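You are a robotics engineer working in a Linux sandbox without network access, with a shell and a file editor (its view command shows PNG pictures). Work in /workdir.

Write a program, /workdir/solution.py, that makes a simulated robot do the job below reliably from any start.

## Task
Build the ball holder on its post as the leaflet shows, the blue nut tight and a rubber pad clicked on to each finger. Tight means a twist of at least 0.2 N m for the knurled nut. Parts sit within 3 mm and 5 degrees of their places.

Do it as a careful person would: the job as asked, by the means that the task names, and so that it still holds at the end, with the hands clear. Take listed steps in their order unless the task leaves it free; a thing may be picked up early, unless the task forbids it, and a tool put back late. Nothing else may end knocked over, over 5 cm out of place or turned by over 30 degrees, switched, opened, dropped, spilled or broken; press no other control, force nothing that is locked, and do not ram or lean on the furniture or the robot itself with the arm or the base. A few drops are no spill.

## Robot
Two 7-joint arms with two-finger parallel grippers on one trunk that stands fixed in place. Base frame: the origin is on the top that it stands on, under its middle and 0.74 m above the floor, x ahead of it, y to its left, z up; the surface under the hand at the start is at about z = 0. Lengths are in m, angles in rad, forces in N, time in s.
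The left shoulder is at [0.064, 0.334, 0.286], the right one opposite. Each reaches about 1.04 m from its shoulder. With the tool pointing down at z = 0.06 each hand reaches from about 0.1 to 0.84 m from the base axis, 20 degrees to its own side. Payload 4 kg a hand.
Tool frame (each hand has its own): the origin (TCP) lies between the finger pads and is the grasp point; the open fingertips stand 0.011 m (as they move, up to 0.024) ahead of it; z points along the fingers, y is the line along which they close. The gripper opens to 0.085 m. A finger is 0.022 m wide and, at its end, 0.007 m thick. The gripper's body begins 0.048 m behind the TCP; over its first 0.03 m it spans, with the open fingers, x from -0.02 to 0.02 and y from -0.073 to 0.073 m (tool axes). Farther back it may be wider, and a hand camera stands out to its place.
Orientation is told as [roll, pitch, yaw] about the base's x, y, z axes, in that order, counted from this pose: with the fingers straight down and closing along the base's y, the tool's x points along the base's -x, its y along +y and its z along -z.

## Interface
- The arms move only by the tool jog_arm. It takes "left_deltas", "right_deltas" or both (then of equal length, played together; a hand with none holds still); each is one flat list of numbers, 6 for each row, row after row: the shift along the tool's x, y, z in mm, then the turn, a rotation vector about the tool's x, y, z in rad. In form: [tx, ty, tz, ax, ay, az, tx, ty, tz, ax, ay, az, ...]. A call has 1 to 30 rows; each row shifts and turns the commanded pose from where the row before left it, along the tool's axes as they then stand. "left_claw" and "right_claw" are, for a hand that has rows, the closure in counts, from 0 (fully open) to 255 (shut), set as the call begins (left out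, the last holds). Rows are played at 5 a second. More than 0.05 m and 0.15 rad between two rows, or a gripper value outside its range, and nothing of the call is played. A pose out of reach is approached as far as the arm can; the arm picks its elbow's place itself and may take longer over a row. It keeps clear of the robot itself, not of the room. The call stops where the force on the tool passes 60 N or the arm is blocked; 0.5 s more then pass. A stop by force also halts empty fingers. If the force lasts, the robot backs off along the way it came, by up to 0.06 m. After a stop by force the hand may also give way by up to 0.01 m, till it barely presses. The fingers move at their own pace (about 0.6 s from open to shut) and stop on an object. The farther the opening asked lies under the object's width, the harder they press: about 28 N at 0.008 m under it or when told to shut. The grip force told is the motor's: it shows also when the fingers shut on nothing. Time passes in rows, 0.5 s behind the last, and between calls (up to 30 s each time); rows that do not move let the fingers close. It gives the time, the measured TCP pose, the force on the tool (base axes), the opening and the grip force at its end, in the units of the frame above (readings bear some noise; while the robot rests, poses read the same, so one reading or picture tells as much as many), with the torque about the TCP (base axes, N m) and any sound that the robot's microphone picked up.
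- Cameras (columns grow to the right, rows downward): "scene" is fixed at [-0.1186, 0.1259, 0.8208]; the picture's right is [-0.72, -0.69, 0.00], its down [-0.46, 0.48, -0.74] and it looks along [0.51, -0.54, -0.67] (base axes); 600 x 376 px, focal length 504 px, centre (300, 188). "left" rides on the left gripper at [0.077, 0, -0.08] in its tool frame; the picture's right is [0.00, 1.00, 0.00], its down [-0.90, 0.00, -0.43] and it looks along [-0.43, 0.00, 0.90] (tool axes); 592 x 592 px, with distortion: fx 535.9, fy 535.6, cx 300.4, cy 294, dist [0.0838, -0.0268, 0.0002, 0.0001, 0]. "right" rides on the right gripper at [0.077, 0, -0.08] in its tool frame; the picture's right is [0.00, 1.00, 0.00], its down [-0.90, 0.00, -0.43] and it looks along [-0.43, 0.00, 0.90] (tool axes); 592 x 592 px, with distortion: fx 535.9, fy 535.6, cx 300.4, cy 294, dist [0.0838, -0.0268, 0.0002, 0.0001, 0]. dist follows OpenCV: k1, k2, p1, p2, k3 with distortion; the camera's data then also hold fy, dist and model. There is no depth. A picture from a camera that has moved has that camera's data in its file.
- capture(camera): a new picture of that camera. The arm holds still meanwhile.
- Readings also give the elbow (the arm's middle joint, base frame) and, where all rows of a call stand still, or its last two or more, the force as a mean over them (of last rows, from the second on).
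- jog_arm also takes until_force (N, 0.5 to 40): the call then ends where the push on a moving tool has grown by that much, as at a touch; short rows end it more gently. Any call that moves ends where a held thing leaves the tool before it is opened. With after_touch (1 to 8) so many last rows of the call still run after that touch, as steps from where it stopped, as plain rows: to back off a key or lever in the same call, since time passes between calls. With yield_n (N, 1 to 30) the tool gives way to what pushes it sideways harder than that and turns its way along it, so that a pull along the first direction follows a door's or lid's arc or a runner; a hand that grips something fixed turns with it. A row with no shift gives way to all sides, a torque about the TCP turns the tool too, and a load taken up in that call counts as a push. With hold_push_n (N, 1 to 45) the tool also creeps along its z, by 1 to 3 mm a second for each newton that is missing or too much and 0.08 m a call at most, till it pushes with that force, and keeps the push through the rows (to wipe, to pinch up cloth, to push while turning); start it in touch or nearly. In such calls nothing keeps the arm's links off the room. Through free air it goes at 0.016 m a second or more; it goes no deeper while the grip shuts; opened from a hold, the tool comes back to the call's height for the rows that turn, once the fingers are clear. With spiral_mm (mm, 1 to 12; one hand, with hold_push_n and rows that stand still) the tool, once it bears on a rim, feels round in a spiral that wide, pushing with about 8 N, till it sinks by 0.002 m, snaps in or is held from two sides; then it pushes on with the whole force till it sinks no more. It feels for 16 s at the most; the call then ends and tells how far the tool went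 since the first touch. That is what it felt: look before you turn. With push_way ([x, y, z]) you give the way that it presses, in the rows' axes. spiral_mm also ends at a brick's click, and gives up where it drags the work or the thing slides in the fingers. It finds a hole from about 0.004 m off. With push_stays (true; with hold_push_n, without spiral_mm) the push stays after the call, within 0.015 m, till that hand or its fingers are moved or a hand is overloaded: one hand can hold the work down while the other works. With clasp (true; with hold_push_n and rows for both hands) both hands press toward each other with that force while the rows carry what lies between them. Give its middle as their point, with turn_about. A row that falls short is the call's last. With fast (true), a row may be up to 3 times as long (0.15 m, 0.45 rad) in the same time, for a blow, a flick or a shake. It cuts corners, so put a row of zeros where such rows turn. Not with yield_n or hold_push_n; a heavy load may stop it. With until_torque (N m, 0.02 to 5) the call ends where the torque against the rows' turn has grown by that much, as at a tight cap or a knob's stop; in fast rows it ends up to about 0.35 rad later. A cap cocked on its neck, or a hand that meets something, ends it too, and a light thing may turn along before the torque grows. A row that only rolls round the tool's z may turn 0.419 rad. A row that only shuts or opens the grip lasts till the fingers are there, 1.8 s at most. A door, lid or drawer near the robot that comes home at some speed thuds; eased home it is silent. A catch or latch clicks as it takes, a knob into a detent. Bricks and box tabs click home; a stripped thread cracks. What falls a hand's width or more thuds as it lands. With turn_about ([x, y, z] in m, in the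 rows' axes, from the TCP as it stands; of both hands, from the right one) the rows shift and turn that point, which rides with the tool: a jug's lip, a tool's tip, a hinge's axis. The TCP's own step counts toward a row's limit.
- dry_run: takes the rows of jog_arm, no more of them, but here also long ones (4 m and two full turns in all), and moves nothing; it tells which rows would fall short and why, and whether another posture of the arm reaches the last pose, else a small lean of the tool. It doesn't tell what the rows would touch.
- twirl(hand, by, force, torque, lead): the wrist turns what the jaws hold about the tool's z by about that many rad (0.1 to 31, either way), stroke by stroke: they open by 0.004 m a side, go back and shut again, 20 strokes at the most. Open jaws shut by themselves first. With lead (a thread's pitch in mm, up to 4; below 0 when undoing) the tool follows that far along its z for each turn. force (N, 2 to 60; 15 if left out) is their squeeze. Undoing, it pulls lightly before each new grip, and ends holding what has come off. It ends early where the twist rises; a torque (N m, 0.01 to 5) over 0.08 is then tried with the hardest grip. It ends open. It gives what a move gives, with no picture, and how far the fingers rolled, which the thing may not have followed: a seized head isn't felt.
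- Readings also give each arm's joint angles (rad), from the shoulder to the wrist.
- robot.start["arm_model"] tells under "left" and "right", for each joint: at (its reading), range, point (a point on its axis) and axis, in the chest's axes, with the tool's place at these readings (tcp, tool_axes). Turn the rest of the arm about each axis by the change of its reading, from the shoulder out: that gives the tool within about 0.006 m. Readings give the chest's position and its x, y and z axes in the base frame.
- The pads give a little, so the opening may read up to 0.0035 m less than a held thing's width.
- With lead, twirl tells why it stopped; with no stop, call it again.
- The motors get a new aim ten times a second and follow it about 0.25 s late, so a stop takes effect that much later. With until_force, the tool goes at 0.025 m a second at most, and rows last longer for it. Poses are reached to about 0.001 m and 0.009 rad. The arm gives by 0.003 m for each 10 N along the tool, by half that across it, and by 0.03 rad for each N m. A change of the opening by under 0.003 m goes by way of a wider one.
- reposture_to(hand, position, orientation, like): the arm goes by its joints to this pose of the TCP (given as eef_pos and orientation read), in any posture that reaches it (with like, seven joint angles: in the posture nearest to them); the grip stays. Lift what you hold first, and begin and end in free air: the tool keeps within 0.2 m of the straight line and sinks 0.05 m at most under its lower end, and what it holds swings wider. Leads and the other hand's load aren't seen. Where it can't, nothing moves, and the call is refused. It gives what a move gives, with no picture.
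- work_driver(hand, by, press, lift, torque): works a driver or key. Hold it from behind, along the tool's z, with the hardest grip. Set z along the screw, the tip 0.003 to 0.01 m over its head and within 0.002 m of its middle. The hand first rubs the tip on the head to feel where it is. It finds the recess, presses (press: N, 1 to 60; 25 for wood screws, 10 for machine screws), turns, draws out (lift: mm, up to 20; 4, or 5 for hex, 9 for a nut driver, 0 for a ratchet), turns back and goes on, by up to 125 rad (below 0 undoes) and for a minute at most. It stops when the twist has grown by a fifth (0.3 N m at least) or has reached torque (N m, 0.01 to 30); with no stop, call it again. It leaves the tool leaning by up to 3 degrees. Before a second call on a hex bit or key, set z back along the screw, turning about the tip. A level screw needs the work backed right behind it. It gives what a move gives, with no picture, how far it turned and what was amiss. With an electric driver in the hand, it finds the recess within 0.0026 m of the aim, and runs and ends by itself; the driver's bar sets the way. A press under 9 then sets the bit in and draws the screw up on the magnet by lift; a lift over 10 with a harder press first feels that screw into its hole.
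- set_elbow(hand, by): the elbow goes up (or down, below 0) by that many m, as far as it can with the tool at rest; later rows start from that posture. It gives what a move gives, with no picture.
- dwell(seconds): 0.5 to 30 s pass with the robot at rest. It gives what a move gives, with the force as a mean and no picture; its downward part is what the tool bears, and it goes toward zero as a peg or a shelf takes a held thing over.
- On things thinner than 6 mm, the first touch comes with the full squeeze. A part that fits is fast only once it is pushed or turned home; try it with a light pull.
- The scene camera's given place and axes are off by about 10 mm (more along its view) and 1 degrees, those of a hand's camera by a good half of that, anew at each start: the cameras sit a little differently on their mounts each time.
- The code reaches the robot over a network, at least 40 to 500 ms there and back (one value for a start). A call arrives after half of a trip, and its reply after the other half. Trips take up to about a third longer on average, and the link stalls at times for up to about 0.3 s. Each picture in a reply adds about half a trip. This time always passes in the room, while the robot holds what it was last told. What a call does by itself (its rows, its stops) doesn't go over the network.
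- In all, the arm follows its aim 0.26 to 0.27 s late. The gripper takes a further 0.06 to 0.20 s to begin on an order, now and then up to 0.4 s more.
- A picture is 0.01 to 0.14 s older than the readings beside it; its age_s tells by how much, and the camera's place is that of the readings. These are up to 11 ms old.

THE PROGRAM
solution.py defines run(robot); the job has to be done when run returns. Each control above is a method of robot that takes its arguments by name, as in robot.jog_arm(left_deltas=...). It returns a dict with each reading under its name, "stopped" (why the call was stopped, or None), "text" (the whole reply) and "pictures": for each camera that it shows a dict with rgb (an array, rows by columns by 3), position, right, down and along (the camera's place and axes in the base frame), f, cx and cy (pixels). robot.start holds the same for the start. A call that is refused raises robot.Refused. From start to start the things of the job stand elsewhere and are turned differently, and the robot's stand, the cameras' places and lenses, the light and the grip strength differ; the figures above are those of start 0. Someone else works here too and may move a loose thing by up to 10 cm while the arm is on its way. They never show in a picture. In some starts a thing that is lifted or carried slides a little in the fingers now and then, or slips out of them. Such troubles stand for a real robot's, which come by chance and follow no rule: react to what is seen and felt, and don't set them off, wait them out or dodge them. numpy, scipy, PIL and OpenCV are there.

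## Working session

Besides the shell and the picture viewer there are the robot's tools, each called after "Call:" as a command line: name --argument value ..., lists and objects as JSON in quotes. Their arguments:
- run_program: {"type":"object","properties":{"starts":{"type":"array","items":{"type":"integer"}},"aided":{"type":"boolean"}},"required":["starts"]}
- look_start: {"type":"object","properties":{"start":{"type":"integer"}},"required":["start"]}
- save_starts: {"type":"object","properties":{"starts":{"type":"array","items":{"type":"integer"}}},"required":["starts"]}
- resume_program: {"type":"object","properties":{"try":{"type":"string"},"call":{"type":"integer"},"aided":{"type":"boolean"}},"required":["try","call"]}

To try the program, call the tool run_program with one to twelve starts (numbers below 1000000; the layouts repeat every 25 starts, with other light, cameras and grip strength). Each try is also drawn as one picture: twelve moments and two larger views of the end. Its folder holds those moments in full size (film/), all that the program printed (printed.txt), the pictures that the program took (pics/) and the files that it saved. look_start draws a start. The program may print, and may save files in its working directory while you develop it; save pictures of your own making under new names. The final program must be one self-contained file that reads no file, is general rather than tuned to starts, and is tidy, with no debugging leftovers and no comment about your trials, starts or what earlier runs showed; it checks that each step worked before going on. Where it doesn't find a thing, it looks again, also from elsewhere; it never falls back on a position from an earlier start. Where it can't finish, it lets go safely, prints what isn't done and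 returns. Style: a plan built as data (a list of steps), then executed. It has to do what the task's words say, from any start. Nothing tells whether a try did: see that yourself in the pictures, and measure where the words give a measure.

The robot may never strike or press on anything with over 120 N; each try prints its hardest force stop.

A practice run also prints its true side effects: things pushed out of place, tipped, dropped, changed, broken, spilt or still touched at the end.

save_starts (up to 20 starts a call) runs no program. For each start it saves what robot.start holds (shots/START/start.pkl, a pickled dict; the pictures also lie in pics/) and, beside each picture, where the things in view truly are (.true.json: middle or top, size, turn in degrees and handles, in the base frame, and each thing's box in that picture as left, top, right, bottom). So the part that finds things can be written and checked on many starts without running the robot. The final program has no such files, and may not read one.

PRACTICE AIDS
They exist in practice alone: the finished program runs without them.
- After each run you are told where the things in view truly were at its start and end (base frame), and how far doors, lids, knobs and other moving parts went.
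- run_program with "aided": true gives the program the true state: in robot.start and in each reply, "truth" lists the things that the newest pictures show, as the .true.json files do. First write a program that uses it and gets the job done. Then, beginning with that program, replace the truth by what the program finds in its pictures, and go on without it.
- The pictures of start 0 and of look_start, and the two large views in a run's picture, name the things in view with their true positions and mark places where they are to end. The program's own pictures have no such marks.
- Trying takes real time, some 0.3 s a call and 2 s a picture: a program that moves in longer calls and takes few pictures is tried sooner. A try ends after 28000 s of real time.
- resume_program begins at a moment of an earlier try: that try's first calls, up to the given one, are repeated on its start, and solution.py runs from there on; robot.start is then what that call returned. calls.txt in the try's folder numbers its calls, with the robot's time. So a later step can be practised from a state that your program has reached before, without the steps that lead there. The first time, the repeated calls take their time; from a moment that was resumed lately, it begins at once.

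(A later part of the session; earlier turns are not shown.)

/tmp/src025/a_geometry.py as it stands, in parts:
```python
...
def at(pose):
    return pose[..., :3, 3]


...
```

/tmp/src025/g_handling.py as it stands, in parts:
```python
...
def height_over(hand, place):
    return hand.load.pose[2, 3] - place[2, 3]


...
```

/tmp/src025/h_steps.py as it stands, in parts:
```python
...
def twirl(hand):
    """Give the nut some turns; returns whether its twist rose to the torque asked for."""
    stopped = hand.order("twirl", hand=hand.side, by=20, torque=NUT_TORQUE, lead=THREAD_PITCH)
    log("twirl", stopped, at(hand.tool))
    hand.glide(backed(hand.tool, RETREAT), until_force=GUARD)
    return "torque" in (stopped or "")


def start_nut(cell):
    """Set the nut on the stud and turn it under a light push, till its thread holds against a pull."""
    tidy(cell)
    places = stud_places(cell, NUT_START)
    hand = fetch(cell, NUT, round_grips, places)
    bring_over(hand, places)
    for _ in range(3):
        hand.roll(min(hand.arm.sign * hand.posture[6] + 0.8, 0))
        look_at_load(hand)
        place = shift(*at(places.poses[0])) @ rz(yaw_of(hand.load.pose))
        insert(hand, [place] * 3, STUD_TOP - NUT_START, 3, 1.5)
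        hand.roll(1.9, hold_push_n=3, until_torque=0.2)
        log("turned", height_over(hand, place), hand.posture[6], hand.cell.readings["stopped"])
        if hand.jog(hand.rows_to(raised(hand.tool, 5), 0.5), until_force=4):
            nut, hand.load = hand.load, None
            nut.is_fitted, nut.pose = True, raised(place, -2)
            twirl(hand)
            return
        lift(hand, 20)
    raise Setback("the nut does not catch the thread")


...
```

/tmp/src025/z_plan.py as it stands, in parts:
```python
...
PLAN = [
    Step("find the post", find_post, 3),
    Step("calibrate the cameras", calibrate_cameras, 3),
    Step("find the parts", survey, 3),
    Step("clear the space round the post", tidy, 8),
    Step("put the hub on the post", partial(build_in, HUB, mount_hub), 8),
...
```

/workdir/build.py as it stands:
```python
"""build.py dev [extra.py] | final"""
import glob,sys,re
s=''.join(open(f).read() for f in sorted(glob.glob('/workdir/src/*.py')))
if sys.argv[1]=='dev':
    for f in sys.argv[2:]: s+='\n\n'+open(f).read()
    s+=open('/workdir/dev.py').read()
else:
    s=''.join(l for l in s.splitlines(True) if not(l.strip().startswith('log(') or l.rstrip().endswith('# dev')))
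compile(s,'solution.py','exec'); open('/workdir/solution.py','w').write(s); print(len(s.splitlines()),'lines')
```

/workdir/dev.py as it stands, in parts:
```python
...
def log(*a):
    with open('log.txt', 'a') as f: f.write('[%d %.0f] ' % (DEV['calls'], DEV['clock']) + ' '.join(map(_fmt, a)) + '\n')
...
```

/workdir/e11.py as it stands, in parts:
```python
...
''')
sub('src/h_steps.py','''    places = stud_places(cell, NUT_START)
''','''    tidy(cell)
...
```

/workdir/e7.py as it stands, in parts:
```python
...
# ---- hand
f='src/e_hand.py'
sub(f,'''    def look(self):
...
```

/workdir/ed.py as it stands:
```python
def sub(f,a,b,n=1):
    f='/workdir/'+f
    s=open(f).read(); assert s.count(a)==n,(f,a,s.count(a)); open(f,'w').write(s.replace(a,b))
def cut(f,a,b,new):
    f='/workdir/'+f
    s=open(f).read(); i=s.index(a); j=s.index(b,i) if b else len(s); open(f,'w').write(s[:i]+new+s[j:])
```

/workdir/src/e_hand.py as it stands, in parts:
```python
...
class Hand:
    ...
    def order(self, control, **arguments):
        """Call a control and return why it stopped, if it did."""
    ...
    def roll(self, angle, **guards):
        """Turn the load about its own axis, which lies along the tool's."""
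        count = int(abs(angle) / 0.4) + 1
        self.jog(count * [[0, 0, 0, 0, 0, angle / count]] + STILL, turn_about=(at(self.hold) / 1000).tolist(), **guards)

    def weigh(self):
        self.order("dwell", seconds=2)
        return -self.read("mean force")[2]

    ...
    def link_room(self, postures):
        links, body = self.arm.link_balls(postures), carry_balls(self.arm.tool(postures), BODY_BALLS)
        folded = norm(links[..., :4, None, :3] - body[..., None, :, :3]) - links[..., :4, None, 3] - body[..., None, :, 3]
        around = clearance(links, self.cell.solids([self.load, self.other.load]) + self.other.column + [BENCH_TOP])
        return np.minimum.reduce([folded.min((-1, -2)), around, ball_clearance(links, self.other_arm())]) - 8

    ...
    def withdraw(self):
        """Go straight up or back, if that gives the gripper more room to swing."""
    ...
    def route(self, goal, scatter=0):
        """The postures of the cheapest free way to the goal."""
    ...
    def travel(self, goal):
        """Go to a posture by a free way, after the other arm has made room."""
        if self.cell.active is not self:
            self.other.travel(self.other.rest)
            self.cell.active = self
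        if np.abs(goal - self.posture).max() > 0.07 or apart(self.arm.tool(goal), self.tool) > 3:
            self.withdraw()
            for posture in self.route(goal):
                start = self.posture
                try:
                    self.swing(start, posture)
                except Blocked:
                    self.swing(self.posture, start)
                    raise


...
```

```bash
cd /workdir && python - <<'EOF'
from ed import sub, cut
sub('src/e_hand.py', """            self.withdraw()
            for posture in self.route(goal):""", """            self.withdraw()
            if abs(self.posture[2]) > 1.1 or self.link_room(self.posture) < 0:
                self.order("set_elbow", hand=self.side, by=0.3)
            for posture in self.route(goal):""")
sub('src/e_hand.py', """    def weigh(self):""", """    def unwind(self):
        \"\"\"Turn the last joint back, so that it has room to screw something on.\"\"\"
        posture = self.posture
        posture[6] = self.arm.sign * max(self.arm.sign * posture[6], -0.6)
        self.travel(posture)

    def weigh(self):""")
sub('src/h_steps.py', """        hand.roll(min(hand.arm.sign * hand.posture[6] + 0.8, 0))
""", """        hand.unwind()
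""")
sub('src/h_steps.py', """log("turned", height_over(hand, place), hand.posture[6],""", """log("turned", height_over(hand, place), hand.posture, hand.link_room(hand.posture),""")
sub('src/h_steps.py', """log("twirl", stopped, at(hand.tool))""", """log("twirl", stopped, at(hand.tool), hand.posture, hand.link_room(hand.posture))""")
EOF
python build.py dev && cat src/a_geometry.py
```

```text
1971 lines
"""Builds the ball holder on its post, as its leaflet shows.

The hand cameras are calibrated on the post's plate and every part is found by
fitting its outline to the pictures. A holder finger lies on its side, so it is
first stood up in a finger stand and then taken again by its heel. PLAN, at the
end of the file, lists the steps; each one checks its own result.

Lengths are in mm, angles in rad, and poses are 4 x 4 matrices.
"""
import heapq
from collections import Counter, namedtuple
from contextlib import suppress
from functools import lru_cache, partial
from itertools import chain, islice

import cv2
import numpy as np
from scipy.ndimage import gaussian_filter1d
from scipy.optimize import least_squares
from scipy.spatial.distance import cdist
from scipy.spatial.transform import Rotation

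PI = np.pi
DEG = PI / 180


class Setback(Exception):
    """Something did not go as planned; the step may be tried again."""


# ---------------------------------------------------------------- geometry

def shift(x, y, z):
    x, y, z = np.broadcast_arrays(x, y, z)
    pose = np.tile(np.eye(4), x.shape + (1, 1))
    pose[..., 0, 3], pose[..., 1, 3], pose[..., 2, 3] = x, y, z
    return pose


def turn(axis, angle):
    i, j = (axis + 1) % 3, (axis + 2) % 3
    pose = np.tile(np.eye(4), np.shape(angle) + (1, 1))
    pose[..., i, i] = pose[..., j, j] = np.cos(angle)
    pose[..., j, i], pose[..., i, j] = np.sin(angle), -np.sin(angle)
    return pose


def rx(angle):
    return turn(0, angle)


def ry(angle):
    return turn(1, angle)


def rz(angle):
    return turn(2, angle)


def nudge(step):
    """The pose for a shift and a rotation vector."""
    pose = shift(*step[:3])
    pose[:3, :3] = Rotation.from_rotvec(step[3:6]).as_matrix()
    return pose


def step_of(pose):
    return np.r_[pose[:3, 3], Rotation.from_matrix(pose[:3, :3]).as_rotvec()]


def inv(pose):
    return np.linalg.inv(pose)


def carry(pose, points):
    """Points given in a frame, in the frame that its pose is given in."""
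    return np.asarray(points, float) @ pose[..., :3, :3].swapaxes(-1, -2) + pose[..., None, :3, 3]


def at(pose):
    return pose[..., :3, 3]


def norm(vectors):
    return np.linalg.norm(vectors, axis=-1)


def apart(a, b):
    return norm(at(a) - at(b))


def yaw_of(pose):
    return np.arctan2(pose[1, 0], pose[0, 0])


def tilt_of(pose):
    return np.arccos(np.clip(pose[2, 2], -1, 1))


def wrapped(angle):
    return (angle + PI) % (2 * PI) - PI


def levelled(pose, z):
    return shift(*at(pose)[:2], z) @ rz(yaw_of(pose))


def raised(pose, height):
    return shift(0, 0, height) @ pose


def backed(pose, length):
    return pose @ shift(0, 0, -length)


def grid(*axes):
    return [a.ravel() for a in np.meshgrid(*axes, indexing="ij")]


def angles(count):
    return np.arange(count) * 2 * PI / count


def ring(radius, z, count=36, phase=0.0):
    a = phase + angles(count)
    return np.c_[radius * np.cos(a), radius * np.sin(a), np.full(count, z)]


def lathe(*profile):
    return np.vstack([ring(radius, z) for radius, z in profile])


def rect(x0, x1, y0, y1, z):
    return np.array([[x0, y0, z], [x1, y0, z], [x1, y1, z], [x0, y1, z]], float)


def block(x0, x1, y0, y1, z0, z1):
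    return np.vstack([rect(x0, x1, y0, y1, z0), rect(x0, x1, y0, y1, z1)])


DOWN = ry(PI)
```

```bash
cd /workdir && timeout 500 python t12.py 5 2>&1 | tail -5
```

```text
5 cpu 59 sim 526 r:ger20/16r:ger20/1r:nut27/0r:pad21/0r:pad21/0| r:hub58/0>0 | r:ger20/4>80 r:ger20/39>69 l:ger20/17>72 l:ger20/23>78 l:ger20/27>65 r:ger20/15r:ger20/28>65 | r:isc45/14r:isc45/0>0 | r:nut27/0>0 tw tw tw | | r:pad21/0>0 r:pad21/0>0 r:pad21/0>0 r:pad21/0>0 r:pad21/0>0 r:pad21/0>0 | | 
```

```bash
cd /workdir && python - <<'EOF'
from ed import sub, cut
sub('src/a_geometry.py', """The hand cameras are calibrated on the post's plate and every part is found by
fitting its outline to the pictures. A holder finger lies on its side, so it is
first stood up in a finger stand and then taken again by its heel. PLAN, at the
end of the file, lists the steps; each one checks its own result.
""", """The hand cameras are calibrated on the post's plate, and every part is found by
fitting its outline to the pictures. Grips and arm postures are planned so that a
part can go from where it lies straight to its seat; where it can't, it is first
laid down in a handier way. Each part is felt into its seat and then seen to sit
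there. PLAN, at the end of the file, lists the steps.
""")
EOF
python build.py dev && rm -rf /tmp/src028 && cp -r src /tmp/src028
```

```text
1972 lines
```

Call:
run_program --starts '[14,15,16,17,18,19,20,22,23,24]' --aided true

```text
start 14: the program ran to its end; ended at 1359 s after 644 calls; force stops 0; side effects: none; picture: runs/028_start14/film.png
truly, at the start (base frame, m): holder hub middle [0.398, -0.369, 0.013], turned -124.0 degrees; holder finger middle [0.461, -0.259, 0.009], turned 100.0 degrees; holder finger middle [0.302, -0.135, 0.01], turned 36.0 degrees; holder finger middle [0.153, -0.457, 0.01], turned 9.0 degrees; holder finger middle [0.218, -0.353, 0.009], turned -143.0 degrees; holder finger middle [0.455, -0.676, 0.009], turned 110.0 degrees; holder finger middle [0.398, -0.559, 0.009], turned 60.0 degrees; clamp disc middle [0.461, -0.828, 0.004], turned 104.0 degrees; knurled nut middle [0.305, -0.68, 0.008], turned 136.0 degrees; rubber pad middle [0.472, -0.429, 0.009], turned -147.0 degrees; rubber pad middle [0.214, -0.249, 0.009], turned 41.0 degrees; rubber pad middle [0.254, -0.566, 0.009], turned -78.0 degrees; rubber pad middle [0.095, -0.568, 0.009], turned -161.0 degrees; rubber pad middle [0.332, -0.571, 0.009], turned -63.0 degrees; rubber pad middle [0.266, -0.87, 0.009], turned -80.0 degrees; air coupling middle [0.37, 0.02, 0.024], turned -90.0 degrees
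truly, at the end (base frame, m): holder hub middle [0.315, -0.48, 0.047], turned -151.0 degrees; holder finger middle [0.269, -0.505, 0.078], turned -151.0 degrees; holder finger middle [0.317, -0.428, 0.078], turned 88.0 degrees; holder finger middle [0.361, -0.455, 0.078], turned 28.0 degrees; holder finger middle [0.359, -0.507, 0.078], turned -31.0 degrees; holder finger middle [0.314, -0.532, 0.078], turned -91.0 degrees; holder finger middle [0.27, -0.453, 0.079], turned 149.0 degrees; clamp disc middle [0.315, -0.48, 0.072], turned 131.0 degrees; knurled nut middle [0.315, -0.48, 0.083], turned 51.0 degrees; rubber pad middle [0.383, -0.522, 0.114], turned -132.0 degrees; rubber pad middle [0.247, -0.439, 0.115], turned -39.0 degrees; rubber pad middle [0.314, -0.56, 0.114], turned -62.0 degrees; rubber pad middle [0.318, -0.4, 0.114], turned -114.0 degrees; rubber pad middle [0.385, -0.442, 0.114], turned -59.0 degrees; rubber pad middle [0.245, -0.519, 0.114], turned -50.0 degrees; relief valve middle [0.37, 0.12, 0.027], turned -90.0 degrees
The ball holder is built.
t 1358.8 cpu 135 calls 642

start 15: the program ran to its end; ended at 1219 s after 575 calls; force stops 0; side effects: none; picture: runs/028_start15/film.png
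truly, at the start (base frame, m): holder hub middle [0.35, 0.12, 0.013], turned 178.0 degrees; holder finger middle [0.16, 0.205, 0.01], turned 147.0 degrees; holder finger middle [0.511, 0.103, 0.01], turned -15.0 degrees; holder finger middle [0.141, 0.087, 0.01], turned -94.0 degrees; holder finger middle [0.199, -0.129, 0.009], turned -24.0 degrees; holder finger middle [0.4, 0.036, 0.009], turned -20.0 degrees; holder finger middle [0.186, -0.253, 0.009], turned 115.0 degrees; clamp disc middle [0.483, -0.07, 0.004], turned -115.0 degrees; knurled nut middle [0.352, -0.081, 0.008], turned -104.0 degrees; rubber pad middle [0.336, 0.406, 0.009], turned -11.0 degrees; rubber pad middle [0.39, 0.361, 0.009], turned 137.0 degrees; rubber pad middle [0.301, 0.361, 0.009], turned 155.0 degrees; rubber pad middle [0.505, -0.232, 0.009], turned 167.0 degrees; rubber pad middle [0.28, -0.155, 0.009], turned -53.0 degrees; rubber pad middle [0.21, 0.014, 0.009], turned -138.0 degrees; finger stand middle [0.39, -0.195, 0.011], turned -90.0 degrees
truly, at the end (base frame, m): holder hub middle [0.315, 0.02, 0.047], turned 149.0 degrees; holder finger middle [0.27, 0.046, 0.078], turned 150.0 degrees; holder finger middle [0.27, -0.006, 0.078], turned -150.0 degrees; holder finger middle [0.314, -0.032, 0.079], turned -90.0 degrees; holder finger middle [0.361, 0.045, 0.078], turned 28.0 degrees; holder finger middle [0.36, -0.006, 0.078], turned -30.0 degrees; holder finger middle [0.316, 0.072, 0.078], turned 89.0 degrees; clamp disc middle [0.315, 0.021, 0.072], turned -106.0 degrees; knurled nut middle [0.315, 0.02, 0.083], turned -169.0 degrees; rubber pad middle [0.385, 0.059, 0.114], turned -70.0 degrees; rubber pad middle [0.316, 0.1, 0.114], turned 105.0 degrees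; rubber pad middle [0.245, 0.06, 0.114], turned 69.0 degrees; rubber pad middle [0.384, -0.02, 0.114], turned -170.0 degrees; rubber pad middle [0.314, -0.06, 0.115], turned -49.0 degrees; rubber pad middle [0.245, -0.02, 0.114], turned -106.0 degrees; air coupling middle [0.37, 0.52, 0.024], turned -90.0 degrees
The ball holder is built.
t 1219.0 cpu 161 calls 575

start 16: the program ran to its end; ended at 1541 s after 605 calls; force stops 0; side effects: none; picture: runs/028_start16/film.png
truly, at the start (base frame, m): holder hub middle [0.073, -0.137, 0.013], turned -95.0 degrees; holder finger middle [0.375, -0.204, 0.01], turned -170.0 degrees; holder finger middle [0.399, 0.059, 0.01], turned 131.0 degrees; holder finger middle [0.332, -0.295, 0.01], turned 124.0 degrees; holder finger middle [0.145, -0.228, 0.009], turned -6.0 degrees; holder finger middle [0.244, -0.201, 0.009], turned 44.0 degrees; clamp disc middle [0.054, -0.243, 0.004], turned 7.0 degrees; knurled nut middle [0.345, -0.119, 0.008], turned -51.0 degrees; rubber pad middle [0.126, 0.202, 0.009], turned 121.0 degrees; rubber pad middle [0.264, 0.316, 0.009], turned 98.0 degrees; rubber pad middle [0.091, 0.002, 0.009], turned -70.0 degrees; rubber pad middle [0.439, -0.393, 0.009], turned 168.0 degrees; rubber pad middle [0.102, -0.046, 0.009], turned 62.0 degrees; leaflet middle [0.558, -0.087, 0.133], turned -88.0 degrees; finger stand middle [0.276, -0.29, 0.011], turned -93.0 degrees; parts bin middle [0.54, 0.245, 0.063], turned -88.0 degrees
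truly, at the end (base frame, m): holder hub middle [0.215, -0.08, 0.047], turned -90.0 degrees; holder finger middle [0.262, -0.054, 0.077], turned 30.0 degrees; holder finger middle [0.362, 0.008, 0.009], turned 78.0 degrees; holder finger middle [0.332, -0.295, 0.01], turned 124.0 degrees; holder finger middle [0.216, -0.133, 0.077], turned -90.0 degrees; holder finger middle [0.261, -0.107, 0.077], turned -30.0 degrees; clamp disc middle [0.054, -0.243, 0.004], turned 7.0 degrees; knurled nut middle [0.396, -0.141, 0.008], turned -53.0 degrees; rubber pad middle [0.126, 0.202, 0.009], turned 121.0 degrees; rubber pad middle [0.264, 0.316, 0.009], turned 98.0 degrees; rubber pad middle [0.091, 0.002, 0.009], turned -70.0 degrees; rubber pad middle [0.439, -0.393, 0.009], turned 168.0 degrees; rubber pad middle [0.155, 0.099, 0.009], turned 63.0 degrees; air coupling middle [0.27, 0.42, 0.024], turned -90.0 degrees; test gauge middle [0.27, 0.47, 0.026], turned -90.0 degrees; parts bin middle [0.54, 0.245, 0.063], turned -88.0 degrees
Stopped, as no free way for the arm. Not done: put the six fingers in the hub; put the disc on the fingers' heels; screw the nut tight; see that the fingers are clamped in their places; click a pad on to each finger; take the hands away.
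t 1541.0 cpu 566 calls 604

start 17: the program ran to its end; ended at 1169 s after 518 calls; force stops 0; side effects: none; picture: runs/028_start17/film.png
truly, at the start (base frame, m): holder hub middle [0.482, 0.177, 0.013], turned 77.0 degrees; holder finger middle [0.428, 0.076, 0.009], turned -74.0 degrees; holder finger middle [0.256, 0.18, 0.01], turned 113.0 degrees; holder finger middle [0.264, 0.307, 0.01], turned 0.0 degrees; holder finger middle [0.28, -0.174, 0.009], turned -173.0 degrees; holder finger middle [0.529, 0.046, 0.009], turned 140.0 degrees; holder finger middle [0.379, 0.047, 0.011], turned 110.0 degrees; clamp disc middle [0.289, -0.078, 0.004], turned -46.0 degrees; knurled nut middle [0.344, -0.323, 0.008], turned 69.0 degrees; rubber pad middle [0.173, 0.283, 0.009], turned 108.0 degrees; rubber pad middle [0.089, 0.07, 0.009], turned -70.0 degrees; rubber pad middle [0.337, 0.348, 0.009], turned -56.0 degrees; rubber pad middle [0.162, -0.064, 0.009], turned 110.0 degrees; rubber pad middle [0.184, -0.111, 0.009], turned 103.0 degrees; rubber pad middle [0.485, -0.127, 0.009], turned 142.0 degrees; air coupling middle [0.37, 0.52, 0.024], turned -90.0 degrees
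truly, at the end (base frame, m): holder hub middle [0.315, 0.02, 0.047], turned 30.0 degrees; holder finger middle [0.315, -0.033, 0.078], turned -90.0 degrees; holder finger middle [0.314, 0.073, 0.078], turned 90.0 degrees; holder finger middle [0.269, -0.007, 0.078], turned -150.0 degrees; holder finger middle [0.361, -0.006, 0.078], turned -30.0 degrees; holder finger middle [0.269, 0.046, 0.078], turned 150.0 degrees; holder finger middle [0.36, 0.047, 0.078], turned 30.0 degrees; clamp disc middle [0.255, -0.25, 0.004], turned -29.0 degrees; knurled nut middle [0.344, -0.323, 0.008], turned 69.0 degrees; rubber pad middle [0.173, 0.283, 0.009], turned 108.0 degrees; rubber pad middle [0.089, 0.07, 0.009], turned -70.0 degrees; rubber pad middle [0.337, 0.348, 0.009], turned -56.0 degrees; rubber pad middle [0.162, -0.064, 0.009], turned 110.0 degrees; rubber pad middle [0.184, -0.111, 0.009], turned 103.0 degrees; rubber pad middle [0.485, -0.127, 0.009], turned 142.0 degrees; sight tube middle [0.288, 0.529, 0.038], turned 180.0 degrees
Stopped, as no clamp disc can be brought to its place. Not done: put the disc on the fingers' heels; screw the nut tight; see that the fingers are clamped in their places; click a pad on to each finger; take the hands away.
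t 1168.5 cpu 169 calls 515

start 18: the program ran to its end; ended at 1655 s after 707 calls; force stops 0; side effects: none; picture: runs/028_start18/film.png
truly, at the start (base frame, m): holder hub middle [0.367, 0.23, 0.013], turned 106.0 degrees; holder finger middle [0.123, 0.029, 0.009], turned 38.0 degrees; holder finger middle [0.281, 0.137, 0.01], turned -96.0 degrees; holder finger middle [0.239, 0.022, 0.01], turned 7.0 degrees; holder finger middle [0.432, -0.111, 0.009], turned 105.0 degrees; holder finger middle [0.16, -0.107, 0.009], turned -57.0 degrees; holder finger middle [0.443, -0.339, 0.009], turned -161.0 degrees; clamp disc middle [0.045, -0.158, 0.004], turned 179.0 degrees; knurled nut middle [0.181, -0.206, 0.008], turned -43.0 degrees; rubber pad middle [0.291, 0.249, 0.009], turned 53.0 degrees; rubber pad middle [0.359, -0.069, 0.009], turned -34.0 degrees; rubber pad middle [0.358, -0.137, 0.009], turned -137.0 degrees; rubber pad middle [0.273, -0.062, 0.009], turned 115.0 degrees; rubber pad middle [0.188, -0.307, 0.009], turned -45.0 degrees; rubber pad middle [0.261, -0.295, 0.009], turned 48.0 degrees; leaflet middle [0.604, -0.168, 0.133], turned -91.0 degrees
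truly, at the end (base frame, m): holder hub middle [0.265, -0.13, 0.047], turned 29.0 degrees; holder finger middle [0.264, -0.182, 0.078], turned -91.0 degrees; holder finger middle [0.267, -0.078, 0.078], turned 88.0 degrees; holder finger middle [0.219, -0.155, 0.079], turned -151.0 degrees; holder finger middle [0.311, -0.105, 0.078], turned 28.0 degrees; holder finger middle [0.31, -0.157, 0.078], turned -31.0 degrees; holder finger middle [0.22, -0.103, 0.078], turned 149.0 degrees; clamp disc middle [0.265, -0.13, 0.072], turned -134.0 degrees; knurled nut middle [0.265, -0.13, 0.083], turned -97.0 degrees; rubber pad middle [0.195, -0.168, 0.115], turned -17.0 degrees; rubber pad middle [0.196, -0.089, 0.114], turned -75.0 degrees; rubber pad middle [0.335, -0.091, 0.114], turned -148.0 degrees; rubber pad middle [0.268, -0.05, 0.114], turned 142.0 degrees; rubber pad middle [0.334, -0.171, 0.114], turned 8.0 degrees; rubber pad middle [0.264, -0.21, 0.114], turned 63.0 degrees; test gauge middle [0.32, 0.42, 0.026], turned -90.0 degrees
The ball holder is built.
t 1654.6 cpu 257 calls 704

start 19: the program ran to its end; ended at 642 s after 318 calls; force stops 0; side effects: none; picture: runs/028_start19/film.png
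truly, at the start (base frame, m): holder hub middle [0.176, -0.436, 0.013], turned -171.0 degrees; holder finger middle [0.373, -0.428, 0.009], turned -13.0 degrees; holder finger middle [0.425, -0.126, 0.01], turned 60.0 degrees; holder finger middle [0.243, -0.238, 0.01], turned -54.0 degrees; holder finger middle [0.458, -0.871, 0.009], turned 168.0 degrees; holder finger middle [0.452, -0.807, 0.009], turned 17.0 degrees; holder finger middle [0.274, -0.642, 0.009], turned 83.0 degrees; clamp disc middle [0.277, -0.787, 0.004], turned -140.0 degrees; knurled nut middle [0.093, -0.488, 0.008], turned 57.0 degrees; rubber pad middle [0.326, -0.359, 0.009], turned 101.0 degrees; rubber pad middle [0.231, -0.099, 0.009], turned -73.0 degrees; rubber pad middle [0.452, -0.468, 0.009], turned -86.0 degrees; rubber pad middle [0.146, -0.708, 0.009], turned 147.0 degrees; rubber pad middle [0.295, -0.566, 0.009], turned -131.0 degrees; rubber pad middle [0.184, -0.502, 0.009], turned -94.0 degrees; air coupling middle [0.37, 0.02, 0.024], turned -90.0 degrees
truly, at the end (base frame, m): holder hub middle [0.315, -0.48, 0.047], turned -90.0 degrees; holder finger middle [0.361, -0.506, 0.078], turned -30.0 degrees; holder finger middle [0.425, -0.126, 0.01], turned 60.0 degrees; holder finger middle [0.243, -0.238, 0.01], turned -54.0 degrees; holder finger middle [0.269, -0.506, 0.078], turned -150.0 degrees; holder finger middle [0.452, -0.807, 0.009], turned 17.0 degrees; holder finger middle [0.361, -0.453, 0.078], turned 30.0 degrees; clamp disc middle [0.277, -0.787, 0.004], turned -140.0 degrees; knurled nut middle [0.093, -0.488, 0.008], turned 57.0 degrees; rubber pad middle [0.315, -0.299, 0.009], turned 98.0 degrees; rubber pad middle [0.231, -0.099, 0.009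], turned -73.0 degrees; rubber pad middle [0.146, -0.708, 0.009], turned 147.0 degrees; rubber pad middle [0.315, -0.69, 0.009], turned -137.0 degrees; rubber pad middle [0.165, -0.54, 0.009], turned -86.0 degrees; finger stand middle [0.39, -0.265, 0.011], turned -90.0 degrees; sight tube middle [0.242, 0.029, 0.038], turned -180.0 degrees
                             ^^^^^^^^^^^^^^^^
  File "solution.py", line 581, in fit_outlines
    points, normals, pieces = outline(view, kind, poses[0])
                              ~~~~~~~^^^^^^^^^^^^^^^^^^^^^^
  File "solution.py", line 541, in outline
    points, normals, pieces = (np.concatenate(a) for a in (points, normals, pieces))
    ^^^^^^^^^^^^^^^^^^^^^^^
  File "solution.py", line 541, in <genexpr>
    points, normals, pieces = (np.concatenate(a) for a in (points, normals, pieces))
                               ~~~~~~~~~~~~~~^^^
ValueError: need at least one array to concatenate

t 641.0 cpu 70 calls 318

start 20: the program ran to its end; ended at 998 s after 470 calls; force stops 0; side effects: holder disc is still touched; picture: runs/028_start20/film.png
truly, at the start (base frame, m): holder hub middle [0.447, 0.034, 0.013], turned -23.0 degrees; holder finger middle [0.262, 0.294, 0.009], turned 81.0 degrees; holder finger middle [0.454, -0.095, 0.01], turned 0.0 degrees; holder finger middle [0.134, 0.124, 0.01], turned -79.0 degrees; holder finger middle [0.25, -0.242, 0.009], turned 90.0 degrees; holder finger middle [0.251, 0.039, 0.01], turned -63.0 degrees; holder finger middle [0.232, -0.322, 0.012], turned -134.0 degrees; clamp disc middle [0.078, -0.236, 0.004], turned 96.0 degrees; knurled nut middle [0.239, 0.154, 0.008], turned -48.0 degrees; rubber pad middle [0.364, 0.102, 0.009], turned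 14.0 degrees; rubber pad middle [0.451, 0.351, 0.009], turned 80.0 degrees; rubber pad middle [0.213, -0.076, 0.009], turned -131.0 degrees; rubber pad middle [0.408, -0.329, 0.009], turned 99.0 degrees; rubber pad middle [0.333, -0.081, 0.009], turned 147.0 degrees; finger stand middle [0.39, 0.235, 0.011], turned -90.0 degrees; finger stand middle [0.39, -0.195, 0.011], turned -90.0 degrees
truly, at the end (base frame, m): holder hub middle [0.315, 0.02, 0.047], turned -30.0 degrees; holder finger middle [0.361, 0.046, 0.078], turned 30.0 degrees; holder finger middle [0.269, -0.006, 0.078], turned -150.0 degrees; holder finger middle [0.269, 0.046, 0.078], turned 150.0 degrees; holder finger middle [0.315, -0.033, 0.078], turned -90.0 degrees; holder finger middle [0.315, 0.073, 0.078], turned 90.0 degrees; holder finger middle [0.361, -0.006, 0.078], turned -30.0 degrees; clamp disc middle [0.171, -0.198, 0.043], turned 98.0 degrees; knurled nut middle [0.239, 0.154, 0.008], turned -48.0 degrees; rubber pad middle [0.451, 0.351, 0.009], turned 80.0 degrees; rubber pad middle [0.164, -0.042, 0.009], turned -146.0 degrees; rubber pad middle [0.255, -0.131, 0.009], turned 135.0 degrees; finger stand middle [0.39, -0.195, 0.011], turned -90.0 degrees; sight tube middle [0.288, 0.529, 0.038], turned 180.0 degrees; air coupling middle [0.37, 0.52, 0.024], turned -90.0 degrees; test gauge middle [0.37, 0.57, 0.026], turned -90.0 degrees
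                             ^^^^^^^^^^^^^^^^
  File "solution.py", line 581, in fit_outlines
    points, normals, pieces = outline(view, kind, poses[0])
                              ~~~~~~~^^^^^^^^^^^^^^^^^^^^^^
  File "solution.py", line 541, in outline
    points, normals, pieces = (np.concatenate(a) for a in (points, normals, pieces))
    ^^^^^^^^^^^^^^^^^^^^^^^
  File "solution.py", line 541, in <genexpr>
    points, normals, pieces = (np.concatenate(a) for a in (points, normals, pieces))
                               ~~~~~~~~~~~~~~^^^
ValueError: need at least one array to concatenate

t 997.3 cpu 223 calls 468

start 22: the program ran to its end; ended at 1589 s after 703 calls; force stops 0; side effects: none; picture: runs/028_start22/film.png
truly, at the start (base frame, m): holder hub middle [0.235, 0.403, 0.013], turned 167.0 degrees; holder finger middle [0.399, 0.039, 0.011], turned 54.0 degrees; holder finger middle [0.373, 0.227, 0.009], turned 117.0 degrees; holder finger middle [0.22, 0.221, 0.01], turned -173.0 degrees; holder finger middle [0.365, -0.336, 0.01], turned -46.0 degrees; holder finger middle [0.501, 0.018, 0.009], turned -89.0 degrees; holder finger middle [0.488, -0.106, 0.009], turned -67.0 degrees; clamp disc middle [0.28, -0.161, 0.004], turned 172.0 degrees; knurled nut middle [0.154, 0.05, 0.008], turned -122.0 degrees; rubber pad middle [0.202, -0.005, 0.009], turned -99.0 degrees; rubber pad middle [0.225, 0.112, 0.009], turned 26.0 degrees; rubber pad middle [0.121, 0.107, 0.009], turned -173.0 degrees; rubber pad middle [0.068, -0.177, 0.009], turned 155.0 degrees; rubber pad middle [0.488, -0.307, 0.009], turned -1.0 degrees; rubber pad middle [0.286, -0.349, 0.009], turned -172.0 degrees; leaflet middle [0.655, -0.032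, 0.133], turned -90.0 degrees
truly, at the end (base frame, m): holder hub middle [0.315, 0.02, 0.047], turned 148.0 degrees; holder finger middle [0.269, -0.004, 0.078], turned -153.0 degrees; holder finger middle [0.312, -0.032, 0.078], turned -93.0 degrees; holder finger middle [0.271, 0.048, 0.079], turned 148.0 degrees; holder finger middle [0.317, 0.072, 0.078], turned 87.0 degrees; holder finger middle [0.361, 0.044, 0.078], turned 28.0 degrees; holder finger middle [0.359, -0.008, 0.078], turned -32.0 degrees; clamp disc middle [0.316, 0.02, 0.072], turned 148.0 degrees; knurled nut middle [0.315, 0.02, 0.083], turned 113.0 degrees; rubber pad middle [0.244, -0.017, 0.114], turned -111.0 degrees; rubber pad middle [0.248, 0.063, 0.115], turned 12.0 degrees; rubber pad middle [0.319, 0.1, 0.114], turned 154.0 degrees; rubber pad middle [0.311, -0.06, 0.114], turned -137.0 degrees; rubber pad middle [0.382, -0.023, 0.115], turned 33.0 degrees; rubber pad middle [0.386, 0.057, 0.114], turned 165.0 degrees; sight tube middle [0.288, 0.529, 0.038], turned 180.0 degrees
The ball holder is built.
t 1589.2 cpu 239 calls 703

start 23: the program ran to its end; ended at 1646 s after 719 calls; force stops 1, the hardest at 66 N; side effects: none; picture: runs/028_start23/film.png
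truly, at the start (base frame, m): holder hub middle [0.161, 0.001, 0.013], turned -60.0 degrees; holder finger middle [0.12, 0.136, 0.01], turned -29.0 degrees; holder finger middle [0.388, 0.406, 0.01], turned -78.0 degrees; holder finger middle [0.253, 0.066, 0.009], turned 105.0 degrees; holder finger middle [0.395, -0.257, 0.01], turned 103.0 degrees; holder finger middle [0.193, -0.129, 0.009], turned 89.0 degrees; clamp disc middle [0.416, 0.082, 0.004], turned -57.0 degrees; knurled nut middle [0.04, -0.108, 0.008], turned -164.0 degrees; rubber pad middle [0.216, 0.163, 0.009], turned -79.0 degrees; rubber pad middle [0.467, 0.246, 0.009], turned 42.0 degrees; rubber pad middle [0.237, 0.429, 0.009], turned -77.0 degrees; rubber pad middle [0.423, -0.059, 0.009], turned 69.0 degrees; rubber pad middle [0.427, 0.016, 0.009], turned 115.0 degrees; rubber pad middle [0.293, -0.067, 0.009], turned 78.0 degrees; leaflet middle [0.612, -0.018, 0.133], turned -75.0 degrees; finger stand middle [0.336, -0.199, 0.011], turned -94.0 degrees
truly, at the end (base frame, m): holder hub middle [0.315, 0.02, 0.047], turned -92.0 degrees; holder finger middle [0.317, 0.072, 0.078], turned 88.0 degrees; holder finger middle [0.359, -0.008, 0.079], turned -32.0 degrees; holder finger middle [0.271, 0.048, 0.078], turned 147.0 degrees; holder finger middle [0.269, -0.004, 0.078], turned -153.0 degrees; holder finger middle [0.361, 0.045, 0.078], turned 29.0 degrees; holder finger middle [0.314, -0.032, 0.078], turned -91.0 degrees; clamp disc middle [0.315, 0.019, 0.072], turned -62.0 degrees; knurled nut middle [0.315, 0.02, 0.083], turned -122.0 degrees; rubber pad middle [0.248, 0.063, 0.114], turned 44.0 degrees; rubber pad middle [0.244, -0.017, 0.114], turned -109.0 degrees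; rubber pad middle [0.383, -0.022, 0.115], turned 73.0 degrees; rubber pad middle [0.385, 0.058, 0.114], turned 139.0 degrees; rubber pad middle [0.313, -0.06, 0.114], turned 80.0 degrees; air coupling middle [0.37, 0.52, 0.024], turned -90.0 degrees; sight tube middle [0.288, 0.529, 0.038], turned 180.0 degrees
The ball holder is built.
t 1646.0 cpu 247 calls 718

start 24: the program ran to its end; ended at 1485 s after 678 calls; force stops 0; side effects: none; picture: runs/028_start24/film.png
truly, at the start (base frame, m): holder hub middle [0.166, -0.6, 0.013], turned -137.0 degrees; holder finger middle [0.227, -0.136, 0.009], turned -97.0 degrees; holder finger middle [0.265, -0.25, 0.01], turned -150.0 degrees; holder finger middle [0.156, -0.171, 0.01], turned 0.0 degrees; holder finger middle [0.25, -0.732, 0.009], turned 24.0 degrees; holder finger middle [0.515, -0.804, 0.009], turned 94.0 degrees; holder finger middle [0.47, -0.451, 0.009], turned 159.0 degrees; clamp disc middle [0.295, -0.588, 0.004], turned 17.0 degrees; knurled nut middle [0.108, -0.738, 0.008], turned -90.0 degrees; rubber pad middle [0.227, -0.343, 0.009], turned 24.0 degrees; rubber pad middle [0.464, -0.239, 0.009], turned -178.0 degrees; rubber pad middle [0.208, -0.396, 0.009], turned -161.0 degrees; rubber pad middle [0.5, -0.574, 0.009], turned 111.0 degrees; rubber pad middle [0.422, -0.532, 0.009], turned 120.0 degrees; rubber pad middle [0.129, -0.393, 0.009], turned 106.0 degrees; parts bin middle [0.642, 0.015, 0.063], turned -92.0 degrees
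truly, at the end (base frame, m): holder hub middle [0.315, -0.48, 0.047], turned -92.0 degrees; holder finger middle [0.317, -0.428, 0.079], turned 88.0 degrees; holder finger middle [0.361, -0.456, 0.078], turned 27.0 degrees; holder finger middle [0.313, -0.532, 0.078], turned -91.0 degrees; holder finger middle [0.269, -0.505, 0.078], turned -151.0 degrees; holder finger middle [0.359, -0.508, 0.078], turned -33.0 degrees; holder finger middle [0.27, -0.453, 0.078], turned 148.0 degrees; clamp disc middle [0.315, -0.48, 0.072], turned 117.0 degrees; knurled nut middle [0.315, -0.48, 0.083], turned -130.0 degrees; rubber pad middle [0.318, -0.4, 0.115], turned 53.0 degrees; rubber pad middle [0.386, -0.444, 0.114], turned 150.0 degrees; rubber pad middle [0.245, -0.518, 0.114], turned -167.0 degrees; rubber pad middle [0.382, -0.523, 0.114], turned 132.0 degrees; rubber pad middle [0.313, -0.56, 0.114], turned 82.0 degrees; rubber pad middle [0.246, -0.438, 0.114], turned -146.0 degrees; leaflet middle [0.649, 0.34, 0.133], turned -90.0 degrees
The ball holder is built.
t 1484.8 cpu 151 calls 677
```

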